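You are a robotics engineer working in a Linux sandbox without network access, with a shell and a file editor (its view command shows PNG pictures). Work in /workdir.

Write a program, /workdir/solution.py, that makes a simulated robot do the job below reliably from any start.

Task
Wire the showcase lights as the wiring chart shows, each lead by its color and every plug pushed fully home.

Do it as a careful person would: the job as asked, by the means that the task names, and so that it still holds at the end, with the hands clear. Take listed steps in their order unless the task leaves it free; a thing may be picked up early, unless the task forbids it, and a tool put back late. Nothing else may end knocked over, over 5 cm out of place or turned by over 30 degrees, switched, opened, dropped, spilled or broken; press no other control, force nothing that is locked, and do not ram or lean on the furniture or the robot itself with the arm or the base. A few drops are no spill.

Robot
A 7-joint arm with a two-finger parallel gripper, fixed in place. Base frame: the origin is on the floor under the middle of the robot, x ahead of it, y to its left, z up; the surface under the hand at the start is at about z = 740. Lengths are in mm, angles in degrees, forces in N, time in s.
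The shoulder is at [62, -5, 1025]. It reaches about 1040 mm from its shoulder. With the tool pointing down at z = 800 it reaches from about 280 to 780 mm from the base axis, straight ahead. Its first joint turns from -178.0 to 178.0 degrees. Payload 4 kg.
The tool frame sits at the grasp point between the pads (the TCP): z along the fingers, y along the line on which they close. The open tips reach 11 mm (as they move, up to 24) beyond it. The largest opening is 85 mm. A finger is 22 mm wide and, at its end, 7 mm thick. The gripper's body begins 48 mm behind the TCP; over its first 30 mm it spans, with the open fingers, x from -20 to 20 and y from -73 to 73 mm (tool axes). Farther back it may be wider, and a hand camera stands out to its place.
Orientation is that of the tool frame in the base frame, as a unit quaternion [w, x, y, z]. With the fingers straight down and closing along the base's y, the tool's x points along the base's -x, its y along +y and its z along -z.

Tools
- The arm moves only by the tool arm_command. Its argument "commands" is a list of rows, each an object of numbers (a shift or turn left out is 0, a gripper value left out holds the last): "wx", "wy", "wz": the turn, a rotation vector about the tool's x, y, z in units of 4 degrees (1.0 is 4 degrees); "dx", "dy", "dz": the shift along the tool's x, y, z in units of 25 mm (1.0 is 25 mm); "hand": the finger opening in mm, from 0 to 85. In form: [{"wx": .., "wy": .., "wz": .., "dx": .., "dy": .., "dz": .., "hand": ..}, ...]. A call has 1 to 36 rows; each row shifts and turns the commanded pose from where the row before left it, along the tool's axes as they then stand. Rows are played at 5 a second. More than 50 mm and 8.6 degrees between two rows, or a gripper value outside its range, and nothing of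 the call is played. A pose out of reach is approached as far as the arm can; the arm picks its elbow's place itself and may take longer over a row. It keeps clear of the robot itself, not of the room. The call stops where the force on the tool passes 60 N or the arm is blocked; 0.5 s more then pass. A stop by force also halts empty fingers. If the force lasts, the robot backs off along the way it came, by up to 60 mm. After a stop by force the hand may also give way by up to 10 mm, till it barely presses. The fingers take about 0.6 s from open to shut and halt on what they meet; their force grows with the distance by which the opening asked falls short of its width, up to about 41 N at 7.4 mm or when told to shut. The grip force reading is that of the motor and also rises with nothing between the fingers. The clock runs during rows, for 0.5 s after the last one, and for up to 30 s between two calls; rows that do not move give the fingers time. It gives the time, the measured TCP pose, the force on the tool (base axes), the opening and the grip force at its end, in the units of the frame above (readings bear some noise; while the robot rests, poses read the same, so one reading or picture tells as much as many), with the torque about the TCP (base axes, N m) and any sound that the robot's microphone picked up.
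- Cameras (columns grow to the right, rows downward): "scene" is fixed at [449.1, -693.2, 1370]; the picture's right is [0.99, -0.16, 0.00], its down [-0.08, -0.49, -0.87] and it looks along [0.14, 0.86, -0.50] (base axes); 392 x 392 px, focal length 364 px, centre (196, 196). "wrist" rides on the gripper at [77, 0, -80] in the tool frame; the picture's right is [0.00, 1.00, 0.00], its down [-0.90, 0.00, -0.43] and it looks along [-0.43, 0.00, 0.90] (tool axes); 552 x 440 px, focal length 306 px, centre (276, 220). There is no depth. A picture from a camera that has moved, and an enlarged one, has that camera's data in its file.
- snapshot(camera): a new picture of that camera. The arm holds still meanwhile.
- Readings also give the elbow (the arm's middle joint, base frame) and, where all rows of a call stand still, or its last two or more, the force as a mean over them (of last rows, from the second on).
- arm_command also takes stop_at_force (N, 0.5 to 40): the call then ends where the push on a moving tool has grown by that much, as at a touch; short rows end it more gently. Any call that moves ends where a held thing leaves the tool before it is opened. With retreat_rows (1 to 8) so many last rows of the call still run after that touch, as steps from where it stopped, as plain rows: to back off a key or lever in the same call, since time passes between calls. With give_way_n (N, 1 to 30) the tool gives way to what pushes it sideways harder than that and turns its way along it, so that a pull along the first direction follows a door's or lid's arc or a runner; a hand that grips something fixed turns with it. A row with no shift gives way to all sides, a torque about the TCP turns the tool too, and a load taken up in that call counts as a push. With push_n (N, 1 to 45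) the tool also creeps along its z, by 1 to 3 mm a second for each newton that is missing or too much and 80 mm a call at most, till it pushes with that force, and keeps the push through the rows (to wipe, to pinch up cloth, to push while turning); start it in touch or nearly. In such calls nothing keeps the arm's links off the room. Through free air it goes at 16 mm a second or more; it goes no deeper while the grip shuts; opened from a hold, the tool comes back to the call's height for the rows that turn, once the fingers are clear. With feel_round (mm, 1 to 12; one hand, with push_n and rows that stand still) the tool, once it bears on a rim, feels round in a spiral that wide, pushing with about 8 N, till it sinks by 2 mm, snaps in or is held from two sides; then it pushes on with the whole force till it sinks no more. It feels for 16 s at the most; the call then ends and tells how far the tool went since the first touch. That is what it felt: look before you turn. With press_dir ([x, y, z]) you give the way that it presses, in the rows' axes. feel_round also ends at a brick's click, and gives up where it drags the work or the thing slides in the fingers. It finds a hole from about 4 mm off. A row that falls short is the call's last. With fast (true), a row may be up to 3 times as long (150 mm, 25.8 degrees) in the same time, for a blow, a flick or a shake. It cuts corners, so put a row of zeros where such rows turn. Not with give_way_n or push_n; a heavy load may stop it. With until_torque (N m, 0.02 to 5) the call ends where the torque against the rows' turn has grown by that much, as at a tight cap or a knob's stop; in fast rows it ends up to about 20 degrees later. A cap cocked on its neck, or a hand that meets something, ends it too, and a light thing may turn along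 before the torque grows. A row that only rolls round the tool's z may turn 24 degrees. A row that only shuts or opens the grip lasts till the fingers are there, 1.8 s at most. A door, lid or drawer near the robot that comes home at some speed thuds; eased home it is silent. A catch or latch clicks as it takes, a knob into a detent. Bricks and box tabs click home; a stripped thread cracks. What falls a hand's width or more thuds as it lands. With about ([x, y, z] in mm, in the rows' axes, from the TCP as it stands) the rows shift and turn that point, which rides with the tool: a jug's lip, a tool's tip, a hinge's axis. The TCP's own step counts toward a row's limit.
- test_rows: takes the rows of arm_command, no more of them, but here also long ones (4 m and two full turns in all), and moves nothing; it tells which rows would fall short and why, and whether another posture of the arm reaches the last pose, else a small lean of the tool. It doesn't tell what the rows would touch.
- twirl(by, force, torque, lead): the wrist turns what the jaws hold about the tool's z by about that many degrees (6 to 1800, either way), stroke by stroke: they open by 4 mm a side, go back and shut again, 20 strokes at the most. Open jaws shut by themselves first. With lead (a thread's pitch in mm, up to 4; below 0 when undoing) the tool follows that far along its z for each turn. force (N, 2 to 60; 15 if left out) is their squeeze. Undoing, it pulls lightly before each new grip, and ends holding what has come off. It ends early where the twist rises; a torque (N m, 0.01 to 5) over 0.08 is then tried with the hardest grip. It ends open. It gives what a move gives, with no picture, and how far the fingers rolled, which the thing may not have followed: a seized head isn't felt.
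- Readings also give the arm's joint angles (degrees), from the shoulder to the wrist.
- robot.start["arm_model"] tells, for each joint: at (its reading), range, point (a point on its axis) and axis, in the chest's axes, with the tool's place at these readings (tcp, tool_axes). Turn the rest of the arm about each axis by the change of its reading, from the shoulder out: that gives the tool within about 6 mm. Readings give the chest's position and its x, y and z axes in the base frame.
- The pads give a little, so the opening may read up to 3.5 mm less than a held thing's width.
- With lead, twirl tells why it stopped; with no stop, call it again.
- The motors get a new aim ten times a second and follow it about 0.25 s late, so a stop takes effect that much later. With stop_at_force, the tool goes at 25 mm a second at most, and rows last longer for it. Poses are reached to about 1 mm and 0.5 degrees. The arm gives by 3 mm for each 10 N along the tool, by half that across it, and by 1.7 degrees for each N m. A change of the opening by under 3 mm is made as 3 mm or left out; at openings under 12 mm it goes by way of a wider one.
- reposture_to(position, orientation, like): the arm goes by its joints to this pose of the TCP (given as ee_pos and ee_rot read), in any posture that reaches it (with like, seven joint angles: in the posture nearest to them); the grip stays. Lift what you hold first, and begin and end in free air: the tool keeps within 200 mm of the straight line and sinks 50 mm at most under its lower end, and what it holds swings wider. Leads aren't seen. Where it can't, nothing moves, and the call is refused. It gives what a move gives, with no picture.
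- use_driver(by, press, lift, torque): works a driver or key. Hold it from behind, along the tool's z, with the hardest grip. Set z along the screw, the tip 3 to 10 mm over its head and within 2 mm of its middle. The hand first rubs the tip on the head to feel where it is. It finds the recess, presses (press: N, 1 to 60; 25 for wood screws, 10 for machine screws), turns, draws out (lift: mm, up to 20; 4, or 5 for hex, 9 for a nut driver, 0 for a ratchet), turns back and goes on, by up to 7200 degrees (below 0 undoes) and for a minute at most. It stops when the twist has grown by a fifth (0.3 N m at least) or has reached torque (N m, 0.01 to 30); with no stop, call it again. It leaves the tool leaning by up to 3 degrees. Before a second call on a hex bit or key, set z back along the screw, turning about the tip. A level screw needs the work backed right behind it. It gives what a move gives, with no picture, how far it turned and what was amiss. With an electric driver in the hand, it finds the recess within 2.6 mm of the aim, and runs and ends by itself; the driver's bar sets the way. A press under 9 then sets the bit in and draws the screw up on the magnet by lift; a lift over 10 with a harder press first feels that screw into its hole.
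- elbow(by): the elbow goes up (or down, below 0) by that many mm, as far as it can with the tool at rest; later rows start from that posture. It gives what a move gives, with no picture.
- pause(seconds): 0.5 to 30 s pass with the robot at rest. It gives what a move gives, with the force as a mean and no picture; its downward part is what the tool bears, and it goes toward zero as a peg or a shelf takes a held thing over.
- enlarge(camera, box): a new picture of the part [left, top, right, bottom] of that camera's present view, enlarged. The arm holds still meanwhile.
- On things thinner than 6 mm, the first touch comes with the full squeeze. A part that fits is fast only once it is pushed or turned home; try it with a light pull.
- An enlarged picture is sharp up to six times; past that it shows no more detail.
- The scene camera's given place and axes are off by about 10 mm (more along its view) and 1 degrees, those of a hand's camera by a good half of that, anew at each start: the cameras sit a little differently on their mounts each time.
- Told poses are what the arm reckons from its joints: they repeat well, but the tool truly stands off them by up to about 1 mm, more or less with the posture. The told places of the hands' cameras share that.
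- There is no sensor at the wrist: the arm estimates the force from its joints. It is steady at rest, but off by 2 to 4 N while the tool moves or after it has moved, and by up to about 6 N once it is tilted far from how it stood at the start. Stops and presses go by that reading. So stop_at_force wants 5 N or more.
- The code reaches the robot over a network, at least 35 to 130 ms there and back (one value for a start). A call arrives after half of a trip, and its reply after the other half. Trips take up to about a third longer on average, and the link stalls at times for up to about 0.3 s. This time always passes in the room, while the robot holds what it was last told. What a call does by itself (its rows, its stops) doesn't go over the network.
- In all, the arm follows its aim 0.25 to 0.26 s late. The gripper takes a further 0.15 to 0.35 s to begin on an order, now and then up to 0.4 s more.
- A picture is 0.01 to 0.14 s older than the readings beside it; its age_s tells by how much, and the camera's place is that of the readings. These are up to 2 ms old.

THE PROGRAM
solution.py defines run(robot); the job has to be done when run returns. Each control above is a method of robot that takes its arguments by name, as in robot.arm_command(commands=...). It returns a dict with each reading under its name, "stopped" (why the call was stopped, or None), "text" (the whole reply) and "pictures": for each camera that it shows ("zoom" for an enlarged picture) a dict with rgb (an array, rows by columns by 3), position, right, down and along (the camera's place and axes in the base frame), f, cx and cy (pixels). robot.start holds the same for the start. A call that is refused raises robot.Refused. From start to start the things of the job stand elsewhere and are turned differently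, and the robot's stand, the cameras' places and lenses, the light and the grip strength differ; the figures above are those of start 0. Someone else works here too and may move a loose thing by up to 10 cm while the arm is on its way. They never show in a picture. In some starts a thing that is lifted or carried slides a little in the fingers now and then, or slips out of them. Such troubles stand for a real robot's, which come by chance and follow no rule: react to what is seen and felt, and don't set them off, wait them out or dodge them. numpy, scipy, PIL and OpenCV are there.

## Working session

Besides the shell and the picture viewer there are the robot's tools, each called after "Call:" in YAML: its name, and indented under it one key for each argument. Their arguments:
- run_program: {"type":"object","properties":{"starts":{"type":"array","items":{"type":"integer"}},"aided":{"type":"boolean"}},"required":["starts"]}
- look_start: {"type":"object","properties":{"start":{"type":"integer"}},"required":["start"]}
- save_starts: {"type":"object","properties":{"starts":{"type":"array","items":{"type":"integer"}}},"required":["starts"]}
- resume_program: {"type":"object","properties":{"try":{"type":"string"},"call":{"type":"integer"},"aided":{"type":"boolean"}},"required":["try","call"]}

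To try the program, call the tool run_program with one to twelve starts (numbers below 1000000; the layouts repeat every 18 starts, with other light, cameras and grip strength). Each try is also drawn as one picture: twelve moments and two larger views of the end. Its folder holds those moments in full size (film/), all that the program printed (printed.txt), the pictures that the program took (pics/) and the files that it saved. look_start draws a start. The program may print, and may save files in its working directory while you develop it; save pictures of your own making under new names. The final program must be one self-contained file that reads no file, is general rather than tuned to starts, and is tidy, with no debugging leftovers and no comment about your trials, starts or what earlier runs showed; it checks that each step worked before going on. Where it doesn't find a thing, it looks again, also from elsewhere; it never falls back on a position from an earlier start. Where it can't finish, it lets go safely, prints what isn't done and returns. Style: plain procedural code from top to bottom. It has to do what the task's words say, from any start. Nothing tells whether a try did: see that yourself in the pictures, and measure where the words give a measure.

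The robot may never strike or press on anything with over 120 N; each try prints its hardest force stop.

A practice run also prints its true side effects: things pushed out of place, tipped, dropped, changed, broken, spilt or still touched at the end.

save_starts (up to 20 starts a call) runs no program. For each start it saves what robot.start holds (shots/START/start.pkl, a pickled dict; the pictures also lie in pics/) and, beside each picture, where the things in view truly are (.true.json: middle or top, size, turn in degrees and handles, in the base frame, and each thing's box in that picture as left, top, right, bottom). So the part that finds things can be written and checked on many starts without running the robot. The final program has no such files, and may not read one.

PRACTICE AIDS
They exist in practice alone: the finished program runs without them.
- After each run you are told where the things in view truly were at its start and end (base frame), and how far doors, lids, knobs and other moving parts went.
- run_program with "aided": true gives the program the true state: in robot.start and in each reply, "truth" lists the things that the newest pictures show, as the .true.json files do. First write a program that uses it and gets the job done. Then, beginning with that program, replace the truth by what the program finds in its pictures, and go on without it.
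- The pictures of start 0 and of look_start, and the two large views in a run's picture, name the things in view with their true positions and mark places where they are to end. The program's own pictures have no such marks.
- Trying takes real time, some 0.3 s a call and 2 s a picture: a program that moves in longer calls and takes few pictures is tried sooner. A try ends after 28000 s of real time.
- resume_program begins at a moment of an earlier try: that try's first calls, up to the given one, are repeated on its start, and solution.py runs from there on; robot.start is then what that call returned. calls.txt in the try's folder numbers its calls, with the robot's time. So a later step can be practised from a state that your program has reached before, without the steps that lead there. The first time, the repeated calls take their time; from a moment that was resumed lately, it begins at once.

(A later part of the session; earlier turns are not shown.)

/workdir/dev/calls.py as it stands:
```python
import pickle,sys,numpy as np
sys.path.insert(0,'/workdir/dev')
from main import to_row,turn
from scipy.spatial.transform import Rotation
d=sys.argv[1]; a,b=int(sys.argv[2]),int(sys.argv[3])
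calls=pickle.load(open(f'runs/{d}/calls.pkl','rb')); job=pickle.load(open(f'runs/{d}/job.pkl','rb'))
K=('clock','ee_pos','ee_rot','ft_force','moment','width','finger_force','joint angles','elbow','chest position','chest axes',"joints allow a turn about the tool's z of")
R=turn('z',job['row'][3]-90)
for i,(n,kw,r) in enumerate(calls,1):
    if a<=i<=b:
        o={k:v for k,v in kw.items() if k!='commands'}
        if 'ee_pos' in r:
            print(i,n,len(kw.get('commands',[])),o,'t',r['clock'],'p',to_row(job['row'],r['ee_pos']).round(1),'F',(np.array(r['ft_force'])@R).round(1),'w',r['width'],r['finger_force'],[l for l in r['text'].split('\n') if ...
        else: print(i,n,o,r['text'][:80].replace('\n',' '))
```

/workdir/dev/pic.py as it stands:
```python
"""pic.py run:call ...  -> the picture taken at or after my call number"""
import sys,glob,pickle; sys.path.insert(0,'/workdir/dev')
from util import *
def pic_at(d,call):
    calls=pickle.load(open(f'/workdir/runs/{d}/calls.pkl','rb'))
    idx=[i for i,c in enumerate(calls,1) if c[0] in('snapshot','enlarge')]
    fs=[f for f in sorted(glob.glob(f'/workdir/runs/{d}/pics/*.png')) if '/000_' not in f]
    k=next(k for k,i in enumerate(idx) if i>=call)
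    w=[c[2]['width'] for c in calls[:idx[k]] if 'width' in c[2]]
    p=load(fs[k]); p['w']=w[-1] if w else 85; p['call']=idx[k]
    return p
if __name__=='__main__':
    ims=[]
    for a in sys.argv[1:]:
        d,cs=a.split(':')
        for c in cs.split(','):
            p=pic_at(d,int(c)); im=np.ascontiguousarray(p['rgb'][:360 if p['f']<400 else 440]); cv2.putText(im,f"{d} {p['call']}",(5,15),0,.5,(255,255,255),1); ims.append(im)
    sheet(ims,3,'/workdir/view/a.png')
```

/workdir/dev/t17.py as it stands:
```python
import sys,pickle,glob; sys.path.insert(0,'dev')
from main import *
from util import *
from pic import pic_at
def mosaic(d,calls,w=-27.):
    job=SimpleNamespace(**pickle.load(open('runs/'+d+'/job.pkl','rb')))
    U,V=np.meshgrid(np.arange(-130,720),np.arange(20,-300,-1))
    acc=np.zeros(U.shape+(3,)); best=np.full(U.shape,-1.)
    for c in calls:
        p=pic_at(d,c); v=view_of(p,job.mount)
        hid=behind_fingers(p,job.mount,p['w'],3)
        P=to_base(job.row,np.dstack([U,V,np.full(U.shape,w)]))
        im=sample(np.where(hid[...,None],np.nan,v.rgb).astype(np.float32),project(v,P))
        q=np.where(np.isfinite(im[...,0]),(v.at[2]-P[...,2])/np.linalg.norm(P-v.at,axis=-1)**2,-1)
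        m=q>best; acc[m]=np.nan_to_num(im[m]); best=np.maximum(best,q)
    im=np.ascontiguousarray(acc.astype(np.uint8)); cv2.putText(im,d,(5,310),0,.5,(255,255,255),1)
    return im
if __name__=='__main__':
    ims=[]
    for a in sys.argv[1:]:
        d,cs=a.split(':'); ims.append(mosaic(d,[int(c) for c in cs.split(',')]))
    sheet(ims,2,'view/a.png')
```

Call:
run_program:
  starts: [9,10,12,14,17,16]
  aided: true

```text
start 9: the program ran to its end; ended at 406 s after 210 calls; force stops 0; side effects: none; picture: runs/013_start9/film.png
truly, at the start (base frame, mm): red lead middle [286.0, 393.0, 744.0]; red plug middle [216.0, 471.0, 746.0], turned 24.0 degrees; red plug middle [274.0, 497.0, 746.0], turned 24.0 degrees; blue lead middle [301.0, 257.0, 743.0]; blue plug middle [237.0, 340.0, 746.0], turned 20.0 degrees; blue plug middle [297.0, 362.0, 746.0], turned 20.0 degrees; yellow lead middle [400.0, 374.0, 744.0]; yellow plug middle [422.0, 476.0, 746.0], turned -30.0 degrees; yellow plug middle [477.0, 444.0, 746.0], turned -30.0 degrees; green lead middle [589.0, 346.0, 744.0]; green plug middle [624.0, 444.0, 746.0], turned -38.0 degrees; green plug middle [675.0, 405.0, 746.0], turned -38.0 degrees; sensor lead middle [51.0, 362.0, 743.0]; black plug middle [125.0, 479.0, 746.0], turned -5.0 degrees; wiring chart middle [298.0, 756.0, 873.0], turned 3.0 degrees
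truly, at the end (base frame, mm): red lead middle [119.0, 431.0, 757.0]; red plug middle [60.0, 528.0, 771.0], turned 0.0 degrees; red plug middle [170.0, 528.0, 771.0], turned 0.0 degrees; blue lead middle [322.0, 431.0, 757.0]; blue plug middle [270.0, 528.0, 771.0], turned 0.0 degrees; blue plug middle [374.0, 528.0, 771.0], turned 0.0 degrees; yellow lead middle [517.0, 442.0, 757.0]; yellow plug middle [418.0, 527.0, 771.0], turned 0.0 degrees; yellow plug middle [615.0, 527.0, 771.0], turned 0.0 degrees; green lead middle [614.0, 446.0, 757.0]; green plug middle [506.0, 527.0, 771.0], turned 0.0 degrees; green plug middle [720.0, 527.0, 771.0], turned 0.0 degrees; sensor lead middle [104.0, 404.0, 749.0]; black plug middle [220.0, 530.0, 771.0], turned 0.0 degrees; wiring chart middle [298.0, 756.0, 873.0], turned 3.0 degrees

start 10: the program ran to its end; ended at 374 s after 197 calls; force stops 0; side effects: none; picture: runs/013_start10/film.png
truly, at the start (base frame, mm): red lead middle [503.0, 180.0, 744.0]; red plug middle [508.0, 285.0, 746.0], turned -20.0 degrees; red plug middle [568.0, 262.0, 746.0], turned -20.0 degrees; blue lead middle [526.0, 84.0, 744.0]; blue plug middle [568.0, 180.0, 746.0], turned -41.0 degrees; blue plug middle [615.0, 137.0, 746.0], turned -42.0 degrees; yellow lead middle [659.0, 58.0, 744.0]; yellow plug middle [697.0, 155.0, 746.0], turned -39.0 degrees; yellow plug middle [747.0, 114.0, 746.0], turned -39.0 degrees; green lead middle [624.0, -107.0, 743.0]; green plug middle [709.0, -47.0, 746.0], turned -73.0 degrees; green plug middle [728.0, -108.0, 746.0], turned -72.0 degrees; sensor lead middle [330.0, 309.0, 743.0]; black plug middle [468.0, 314.0, 746.0], turned -42.0 degrees
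truly, at the end (base frame, mm): red lead middle [423.0, 328.0, 757.0]; red plug middle [451.0, 437.0, 771.0], turned -45.0 degrees; red plug middle [529.0, 359.0, 771.0], turned -45.0 degrees; blue lead middle [568.0, 183.0, 757.0]; blue plug middle [599.0, 288.0, 771.0], turned -45.0 degrees; blue plug middle [673.0, 215.0, 771.0], turned -45.0 degrees; yellow lead middle [714.0, 53.0, 756.0]; yellow plug middle [704.0, 184.0, 771.0], turned -45.0 degrees; yellow plug middle [843.0, 44.0, 771.0], turned -45.0 degrees; green lead middle [785.0, -13.0, 760.0]; green plug middle [766.0, 121.0, 771.0], turned -45.0 degrees; green plug middle [918.0, -30.0, 771.0], turned -45.0 degrees; sensor lead middle [394.0, 319.0, 750.0]; black plug middle [566.0, 325.0, 771.0], turned -45.0 degrees; wiring chart middle [769.0, 443.0, 873.0], turned -56.0 degrees

start 12: the program ran to its end; ended at 674 s after 330 calls; force stops 0; side effects: none; picture: runs/013_start12/film.png
truly, at the start (base frame, mm): red lead middle [525.0, 185.0, 744.0]; red plug middle [544.0, 287.0, 746.0], turned -28.0 degrees; red plug middle [600.0, 257.0, 746.0], turned -28.0 degrees; blue lead middle [396.0, 137.0, 744.0]; blue plug middle [471.0, 209.0, 746.0], turned -64.0 degrees; blue plug middle [501.0, 149.0, 747.0], turned -65.0 degrees; yellow lead middle [541.0, -14.0, 744.0]; yellow plug middle [627.0, 44.0, 746.0], turned -74.0 degrees; yellow plug middle [645.0, -17.0, 746.0], turned -74.0 degrees; green lead middle [743.0, -78.0, 744.0]; green plug middle [756.0, 25.0, 746.0], turned -25.0 degrees; green plug middle [814.0, -3.0, 746.0], turned -25.0 degrees; sensor lead middle [317.0, 301.0, 743.0]; black plug middle [448.0, 286.0, 746.0], turned -42.0 degrees
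truly, at the end (base frame, mm): red lead middle [422.0, 329.0, 756.0]; red plug middle [451.0, 437.0, 771.0], turned -45.0 degrees; red plug middle [528.0, 359.0, 771.0], turned -47.0 degrees; blue lead middle [564.0, 188.0, 757.0]; blue plug middle [599.0, 288.0, 770.0], turned -45.0 degrees; blue plug middle [673.0, 215.0, 772.0], turned -45.0 degrees; yellow lead middle [714.0, 53.0, 756.0]; yellow plug middle [704.0, 184.0, 771.0], turned -45.0 degrees; yellow plug middle [843.0, 44.0, 771.0], turned -45.0 degrees; green lead middle [796.0, -16.0, 763.0]; green plug middle [766.0, 121.0, 771.0], turned -45.0 degrees; green plug middle [918.0, -30.0, 771.0], turned -45.0 degrees; sensor lead middle [426.0, 308.0, 756.0]; black plug middle [565.0, 325.0, 771.0], turned -45.0 degrees

start 14: the program ran to its end; ended at 392 s after 209 calls; force stops 0; side effects: none; picture: runs/013_start14/film.png
truly, at the start (base frame, mm): red lead middle [408.0, 247.0, 744.0]; red plug middle [485.0, 318.0, 746.0], turned -65.0 degrees; red plug middle [512.0, 260.0, 746.0], turned -65.0 degrees; blue lead middle [468.0, 89.0, 744.0]; blue plug middle [549.0, 154.0, 746.0], turned -69.0 degrees; blue plug middle [572.0, 95.0, 746.0], turned -69.0 degrees; yellow lead middle [557.0, -47.0, 744.0]; yellow plug middle [607.0, 45.0, 746.0], turned -46.0 degrees; yellow plug middle [651.0, -1.0, 746.0], turned -46.0 degrees; green lead middle [664.0, -12.0, 744.0]; green plug middle [749.0, 48.0, 746.0], turned -73.0 degrees; green plug middle [768.0, -14.0, 746.0], turned -73.0 degrees; sensor lead middle [288.0, 296.0, 743.0]; black plug middle [410.0, 343.0, 746.0], turned -44.0 degrees; wiring chart middle [742.0, 376.0, 873.0], turned -40.0 degrees
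truly, at the end (base frame, mm): red lead middle [389.0, 292.0, 757.0]; red plug middle [416.0, 401.0, 771.0], turned -45.0 degrees; red plug middle [493.0, 324.0, 771.0], turned -45.0 degrees; blue lead middle [532.0, 148.0, 757.0]; blue plug middle [564.0, 253.0, 771.0], turned -45.0 degrees; blue plug middle [638.0, 179.0, 771.0], turned -45.0 degrees; yellow lead middle [680.0, 15.0, 756.0]; yellow plug middle [669.0, 148.0, 771.0], turned -44.0 degrees; yellow plug middle [808.0, 9.0, 771.0], turned -45.0 degrees; green lead middle [747.0, -42.0, 757.0]; green plug middle [731.0, 86.0, 771.0], turned -45.0 degrees; green plug middle [882.0, -65.0, 771.0], turned -45.0 degrees; sensor lead middle [359.0, 283.0, 749.0]; black plug middle [530.0, 290.0, 771.0], turned -45.0 degrees; wiring chart middle [742.0, 376.0, 873.0], turned -40.0 degrees

start 17: the program ran to its end; ended at 446 s after 236 calls; force stops 0; side effects: none; picture: runs/013_start17/film.png
truly, at the start (base frame, mm): red lead middle [500.0, 145.0, 744.0]; red plug middle [527.0, 246.0, 746.0], turned -33.0 degrees; red plug middle [581.0, 211.0, 746.0], turned -33.0 degrees; blue lead middle [428.0, 57.0, 744.0]; blue plug middle [480.0, 147.0, 746.0], turned -48.0 degrees; blue plug middle [523.0, 100.0, 746.0], turned -48.0 degrees; yellow lead middle [575.0, -104.0, 744.0]; yellow plug middle [600.0, -3.0, 746.0], turned -32.0 degrees; yellow plug middle [654.0, -37.0, 746.0], turned -32.0 degrees; green lead middle [697.0, -182.0, 744.0]; green plug middle [716.0, -81.0, 746.0], turned -29.0 degrees; green plug middle [773.0, -112.0, 746.0], turned -29.0 degrees; sensor lead middle [319.0, 229.0, 743.0]; black plug middle [450.0, 214.0, 746.0], turned -41.0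 degrees
truly, at the end (base frame, mm): red lead middle [424.0, 257.0, 758.0]; red plug middle [451.0, 366.0, 771.0], turned -45.0 degrees; red plug middle [529.0, 288.0, 771.0], turned -45.0 degrees; blue lead middle [568.0, 113.0, 757.0]; blue plug middle [599.0, 218.0, 771.0], turned -45.0 degrees; blue plug middle [673.0, 144.0, 771.0], turned -45.0 degrees; yellow lead middle [713.0, -18.0, 756.0]; yellow plug middle [704.0, 113.0, 771.0], turned -45.0 degrees; yellow plug middle [843.0, -26.0, 771.0], turned -45.0 degrees; green lead middle [785.0, -83.0, 756.0]; green plug middle [766.0, 51.0, 771.0], turned -45.0 degrees; green plug middle [918.0, -101.0, 771.0], turned -45.0 degrees; sensor lead middle [394.0, 248.0, 750.0]; black plug middle [566.0, 254.0, 771.0], turned -45.0 degrees; wiring chart middle [744.0, 382.0, 873.0], turned -61.0 degrees

start 16: the program ran to its end; ended at 411 s after 201 calls; force stops 0; side effects: none; picture: runs/013_start16/film.png
truly, at the start (base frame, mm): red lead middle [487.0, 195.0, 744.0]; red plug middle [545.0, 282.0, 746.0], turned -52.0 degrees; red plug middle [585.0, 231.0, 746.0], turned -52.0 degrees; blue lead middle [667.0, 53.0, 744.0]; blue plug middle [694.0, 154.0, 746.0], turned -33.0 degrees; blue plug middle [748.0, 120.0, 746.0], turned -33.0 degrees; yellow lead middle [497.0, -32.0, 741.0]; yellow plug middle [551.0, 57.0, 746.0], turned -49.0 degrees; yellow plug middle [593.0, 8.0, 746.0], turned -49.0 degrees; green lead middle [675.0, -205.0, 741.0]; green plug middle [679.0, -102.0, 746.0], turned -20.0 degrees; green plug middle [739.0, -124.0, 746.0], turned -20.0 degrees; sensor lead middle [359.0, 296.0, 743.0]; black plug middle [485.0, 340.0, 746.0], turned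 -49.0 degrees
truly, at the end (base frame, mm): red lead middle [459.0, 292.0, 757.0]; red plug middle [486.0, 401.0, 771.0], turned -45.0 degrees; red plug middle [564.0, 324.0, 771.0], turned -45.0 degrees; blue lead middle [603.0, 148.0, 756.0]; blue plug middle [635.0, 253.0, 771.0], turned -45.0 degrees; blue plug middle [708.0, 179.0, 771.0], turned -45.0 degrees; yellow lead middle [752.0, 16.0, 755.0]; yellow plug middle [739.0, 148.0, 771.0], turned -45.0 degrees; yellow plug middle [879.0, 9.0, 771.0], turned -45.0 degrees; green lead middle [820.0, -48.0, 760.0]; green plug middle [802.0, 86.0, 771.0], turned -45.0 degrees; green plug middle [953.0, -66.0, 770.0], turned -45.0 degrees; sensor lead middle [430.0, 283.0, 749.0]; black plug middle [601.0, 290.0, 771.0], turned -45.0 degrees
```

```bash
cd /workdir && python dev/sm.py 013 | cut -c1-190 | grep -v "dev \[\|real time"; grep -h seated runs/013*/log.txt | awk '{for(i=1;i<=NF;i++) if($i=="top") print $(i+1)}' | sort -n | head -5
```

```text
# runs/013_start9
[55] park blue for black [  71. -151.] 90 riding False gap 4 cost 110.0 (array([ 167., -151.]), 45)
[117] park green for yellow [565. -97.] -40 riding False gap 17 cost 69.0 (array([505., -85.]), -25)
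[194] seated dimmer IN [-0.04 -0.04  0.   -0.11  0.    0.29] 62 0.67 top 117 ('err', [0.9, 0.5, 1.2], 0, 'tilt', 91, 'z', 771.0)
[202] seated splitter A [ 0.74 -0.34  0.   -0.26 -0.    0.23] 26 0.28 top 117 ('err', [2.1, 0.5, 1.2], 0, 'tilt', 91, 'z', 771.0)
[208] amiss []
[210] DONE 9 406.3
# runs/013_start10
[23] park black for red [ 99. -88.] 0 riding False gap 6 cost 39.0 (array([ 63., -88.]), 9)
[189] seated splitter A [ 1.13 -0.46  0.   -1.09 -0.   -0.02] 41 0.44 top 117 ('err', [-0.2, -0.4, 1.3], 0, 'tilt', 91, 'z', 771.0)
[195] amiss []
[197] DONE 9 374.0
# runs/013_start12
[23] park black for red [ 105. -123.] 0 riding False gap 3 cost 39.0 (array([ 141., -123.]), -9)
[55] hover red [218.3 -24.3 -25.8] -41 lean 0 0 share 0.9 covered False crowded False fits False ('err', [0.2, 0.4, 0.8], 1, 'tilt', 90, 'z', 746.0)
[57] drag red 36 [196. -47. -29.] -43 [172. -73. -29.] 0
[73] carried 0.62 25 0.62 free [ 1.1 -0.9 -2.5] 12.9 ('true centre', [-1.3, -0.5, 20.4], 'tilt', 94, 'dyaw', 0)
[80] park blue for black [  88. -122.] -10 riding False gap 17 cost 75.0 (array([ 40., -74.]), 2)
[84] grip [-0.5, -0.5, 5.7] 25.5 0.5 [59.1, 45.5, 32.6, 100.8, 146.2, -43.6, 26.6] stopped in row 4: the force on the tool changed by as much as was asked; the commanded pose now lies on the
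[88] drag blue 921 [  62. -249.  -29.] 2 [ -48. -282.  -29.] -35
[96] park blue for black [  61. -147.] -20 riding False gap 10 cost 55.0 (array([ 49., -99.]), -17)
[102] held [-4.2 -0.  22.3] 2.8 21 0.52 False ('true centre', [-2.7, -0.3, 21.1], 'tilt', 86, 'dyaw', 0)
[109] park blue for black [  21. -171.] -10 riding False gap 2 cost 75.0 (array([ -39., -135.]), 5)
[111] hover blue [  23.  -167.4  -25.8] -10 lean 0 0 share 0.78 covered True crowded True fits True ('err', [0.1, 0.2, 0.8], 0, 'tilt', 90, 'z', 746.0)
[113] drag blue 154 [  29. -277.  -29.] 22 [ 143. -293.  -29.] 46
[121] park blue for black [  55. -149.] 50 riding False gap 8 cost 56.0 (array([  55., -113.]), 45)
[142] carried 0.01 18 0.41 free [ 1.  -1.5 -4. ] 12.9 ('true centre', [-3.9, 0.2, 23.3], 'tilt', 94, 'dyaw', 0)
[158] carry stopped 12.9 [1.0, 2.7, 0.4] ["stopped in row 11: the force on the tool changed by as much as was asked; the commanded pose now lies on the row's line, as far along as the tool g
[172] carry stopped 13.2 [1.4, 1.7, 4.1] ["stopped in row 12: the force on the tool changed by as much as was asked; the commanded pose now lies on the row's line, as far along as the tool g
[187] carried 0.09 23 0.53 free [ 0.2 -0.   0. ] 13.2 ('true centre', [0.3, 0.1, 18.7], 'tilt', 86, 'dyaw', 0)
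[209] park green for yellow [568. -67.] 20 riding False gap 10 cost 100.0 (array([484., -43.]), 41)
[245] held [-2.9 -0.  21.1] 1.62 29 0.69 False ('true centre', [-1.5, -0.6, 20.9], 'tilt', 90, 'dyaw', -1)
[258] grip [1.7, 1.3, 2.1] 26.0 0.0 [15.4, 71.2, 40.6, 39.7, 140.9, -77.3, 78.5] stopped in row 5: the force on the tool changed by as much as was asked; the commanded pose now lies on the r
[262] drag green 66 [ 515. -137.  -29.] 28 [ 560. -221.  -29.] 2
[287] hover green [541.3 -90.7 -25.8] -35 lean 20 0 share 0.56 covered True crowded False fits True ('err', [0.7, -0.0, 0.8], -1, 'tilt', 90, 'z', 746.0)
[289] drag green 84 [ 488. -161.  -29.] -40 [ 440. -266.  -29.] 9
[324] seated splitter C [-0.23  0.32  0.   -0.33 -0.    0.25] 70 0.82 top 117 ('err', [0.1, 0.7, 1.7], 0, 'tilt', 89, 'z', 771.0)
[328] amiss []
[330] DONE 9 674.0
# runs/013_start14
[27] hover red [108.5 -23.  -25.8] -20 lean 0 0 share 0.69 covered False crowded False fits False ('err', [1.1, 0.5, -1.1], 0, 'tilt', 90, 'z', 746.0)
[29] drag red 29 [ 97. -53. -29.] -19 [ 86. -86. -29.] 1
[116] park green for yellow [543. -58.] -30 riding False gap 6 cost 56.0 (array([507., -70.]), -21)
[152] held [-3.1  0.  22.5] 1.58 28 0.65 False ('true centre', [-2.2, -0.1, 21.0], 'tilt', 91, 'dyaw', 0)
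[193] seated dimmer IN [ 0.29 -0.44  0.   -1.31  0.    0.24] 37 0.4 top 117 ('err', [0.2, -0.1, -0.2], 0, 'tilt', 91, 'z', 771.0)
[201] seated splitter A [ 0.89 -0.4   0.   -1.77  0.    0.58] 28 0.3 top 117 ('err', [0.7, 1.0, -0.1], -1, 'tilt', 91, 'z', 771.0)
[207] seated puck light IN [-0.01 -0.22  0.   -2.71 -0.    2.42] 62 0.74 top 117 ('err', [1.2, -0.0, -0.3], 0, 'tilt', 91, 'z', 771.0)
[207] amiss []
[209] DONE 9 391.6
# runs/013_start16
[112] held [-2.9  0.  22.5] 1.77 31 0.69 False ('true centre', [-0.7, -0.1, 20.4], 'tilt', 90, 'dyaw', 0)
[127] turning 94
[140] held [-3.3  0.  19.9] 1.86 26 0.63 False ('true centre', [-1.3, 0.0, 18.4], 'tilt', 90, 'dyaw', 0)
[193] seated splitter A [ 1.31 -0.34  0.   -0.24 -0.   -0.08] 25 0.27 top 117 ('err', [0.5, -0.8, 0.3], 0, 'tilt', 91, 'z', 771.0)
[199] amiss []
[201] DONE 9 410.5
# runs/013_start17
[23] park black for red [ 107. -124.] 0 riding False gap 6 cost 57.0 (array([  59., -100.]), 12)
[36] park blue for red [ 176. -147.] 0 riding True gap 77 cost 81.0 (array([ 128., -171.]), 12)
[81] park blue for black [ 108. -166.] 30 riding False gap 11 cost 53.0 (array([ 156., -166.]), 18)
[143] park green for yellow [ 503. -140.] 20 riding False gap 1 cost 61.0 (array([479., -92.]), 26)
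[209] held [-3.1  0.  26. ] 1.57 36 0.69 False ('true centre', [-0.7, -0.2, 22.9], 'tilt', 90, 'dyaw', 0)
[228] seated splitter A [ 1.44  0.11  0.   -0.2   0.   -0.06] 32 0.34 top 117 ('err', [-0.0, -0.3, 0.9], 0, 'tilt', 91, 'z', 771.0)
[234] amiss []
[236] DONE 9 445.5
117
117
117
117
117
```

```bash
cd /workdir && sed -n '/\[142\]/,/\[209\]/p' runs/013_start12/log.txt | cut -c1-200; python dev/calls.py 013_start12 156 160 | cut -c1-330; python dev/t17.py 013_start12:23 013_start12:36 013_start12:80 013_start12:134 013_start12:149 013_start12:165 013_start12:179 013_start12:194
```

```text
[142] carried 0.01 18 0.41 free [ 1.  -1.5 -4. ] 12.9 ('true centre', [-3.9, 0.2, 23.3], 'tilt', 94, 'dyaw', 0)
[143] before [ 0.4 -1.9 -0.4] touch [160.  -31.5  22.7]
[144] pushed {} [160.7 -14.5  21.1] [ -0.4 -25.2   8.5] 291.2 ['mean force: [-10.85, -12.08, 5.08]', 'heard: snap']
[151] == blue [([38.0, -224.0], 80, 1.0), ([53.0, -113.0], 50, 1.0)] 302.6
[153] hover blue [  54.8 -114.   -25.8] 48 lean 0 0 share 0.85 covered False crowded False fits True ('err', [1.4, 0.5, -0.2], 0, 'tilt', 89, 'z', 747.0)
[156] grip [0.9, 0.0, 2.9] 13.2 25.4 [57.1, 45.9, 23.6, 98.8, 153.7, -40.9, 72.8] None
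[157] held [-0.8 -0.  19.6] -0.39 26 0.6 False ('true centre', [0.5, -0.4, 19.6], 'tilt', 89, 'dyaw', 0)
[158] carry stopped 12.9 [1.0, 2.7, 0.4] ["stopped in row 11: the force on the tool changed by as much as was asked; the commanded pose now lies on the row's line, as far along as the tool got"]
[165] == blue [([39.0, -223.0], 80, 0.99), ([54.0, -115.0], 50, 1.0)] 335.6
[167] hover blue [  53.9 -115.3  -25.8] 50 lean 0 0 share 0.85 covered False crowded False fits True ('err', [1.2, 1.0, -0.2], 0, 'tilt', 89, 'z', 747.0)
[170] grip [-0.2, -0.7, 2.0] 12.9 24.9 [56.8, 45.5, 22.5, 99.3, 155.2, -40.0, 73.8] None
[171] held [-1.5 -0.  19.8] -0.15 24 0.57 False ('true centre', [-0.3, 0.2, 19.7], 'tilt', 89, 'dyaw', 0)
[172] carry stopped 13.2 [1.4, 1.7, 4.1] ["stopped in row 12: the force on the tool changed by as much as was asked; the commanded pose now lies on the row's line, as far along as the tool got"]
[179] == blue [([45.0, -221.0], 80, 0.99), ([54.0, -115.0], 50, 0.99)] 369.8
[181] hover blue [  53.4 -116.1  -25.8] 52 lean 0 0 share 0.84 covered False crowded False fits True ('err', [0.9, 0.9, -1.2], 0, 'tilt', 85, 'z', 748.0)
[184] grip [0.6, -1.1, 2.9] 13.2 24.8 [56.0, 45.3, 21.3, 99.5, 156.0, -39.6, 75.2] None
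[185] held [-1.  -0.  19.3] -0.02 23 0.53 False ('true centre', [0.3, -0.5, 18.1], 'tilt', 86, 'dyaw', 0)
[187] carried 0.09 23 0.53 free [ 0.2 -0.   0. ] 13.2 ('true centre', [0.3, 0.1, 18.7], 'tilt', 86, 'dyaw', 0)
[188] before [ 0.  -2.  -0.1] touch [314.  -24.5  19.3]
[189] pushed {} [314.7 -13.   18.3] [ -4.5 -25.3   7.5] 398.6 ['mean force: [-14.71, -11.22, 6.47]', 'heard: snap']
[194] == blue [([123.0, -188.0], 90, 0.97)] 406.9
[196] hover blue [ 121.5 -189.   -25.8] 93 lean 0 0 share 0.87 covered False crowded False fits True ('err', [1.8, -0.0, 0.8], 0, 'tilt', 90, 'z', 746.0)
[199] grip [0.4, -0.2, 3.2] 13.2 24.6 [45.9, 40.1, 19.1, 112.1, 156.6, -31.5, 126.8] None
[200] held [-0.6 -0.  19.8] -0.55 27 0.61 False ('true centre', [0.8, -0.3, 19.6], 'tilt', 90, 'dyaw', 0)
[202] carried -0.28 32 0.71 free [ 0.1 -0.7 -2.2] 13.2 ('true centre', [1.2, 0.3, 20.2], 'tilt', 93, 'dyaw', 1)
[203] before [-0.1 -2.5 -0.1] touch [210.  -24.2  19.8]
[204] pushed {} [210.4 -12.4  18.7] [ -2.8 -24.6   7.7] 432.1 ['mean force: [-12.96, -11.37, 5.22]', 'heard: snap']
[209] park green for yellow [568. -67.] 20 riding False gap 10 cost 100.0 (array([484., -43.]), 41)
156 arm_command 3 {} t 311.6 p [  55.7 -114.7   -6. ] F [0.6 0.6 2.9] w 13.2 25.4 ['mean force: [0.82, -0.22, 2.76]']
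157 enlarge {'camera': 'wrist', 'box': [180, 247, 330, 367]} 3.67 times; it has an f, cx and cy of its own
158 arm_command 22 {'stop_at_force': 12} t 320.0 p [178.3 -88.4  40. ] F [-1.2  2.6  0.4] w 12.9 24.6 ["stopped in row 11: the force on the tool changed by as much as was asked; the commanded pose now lies on the row's line, as far along as the tool got"]
159 arm_command 3 {'stop_at_force': 10} t 321.2 p [178.4 -88.4  40.1] F [-1.   2.4  0.2] w 12.9 24.9 ['mean force: [0.93, 2.53, 0.3]']
160 arm_command 11 {'stop_at_force': 10} t 327.2 p [  57.8 -115.1   39.2] F [ 3.3 -0.   1.8] w 12.9 25.4 ['mean force: [2.3, -2.33, 1.79]']
```

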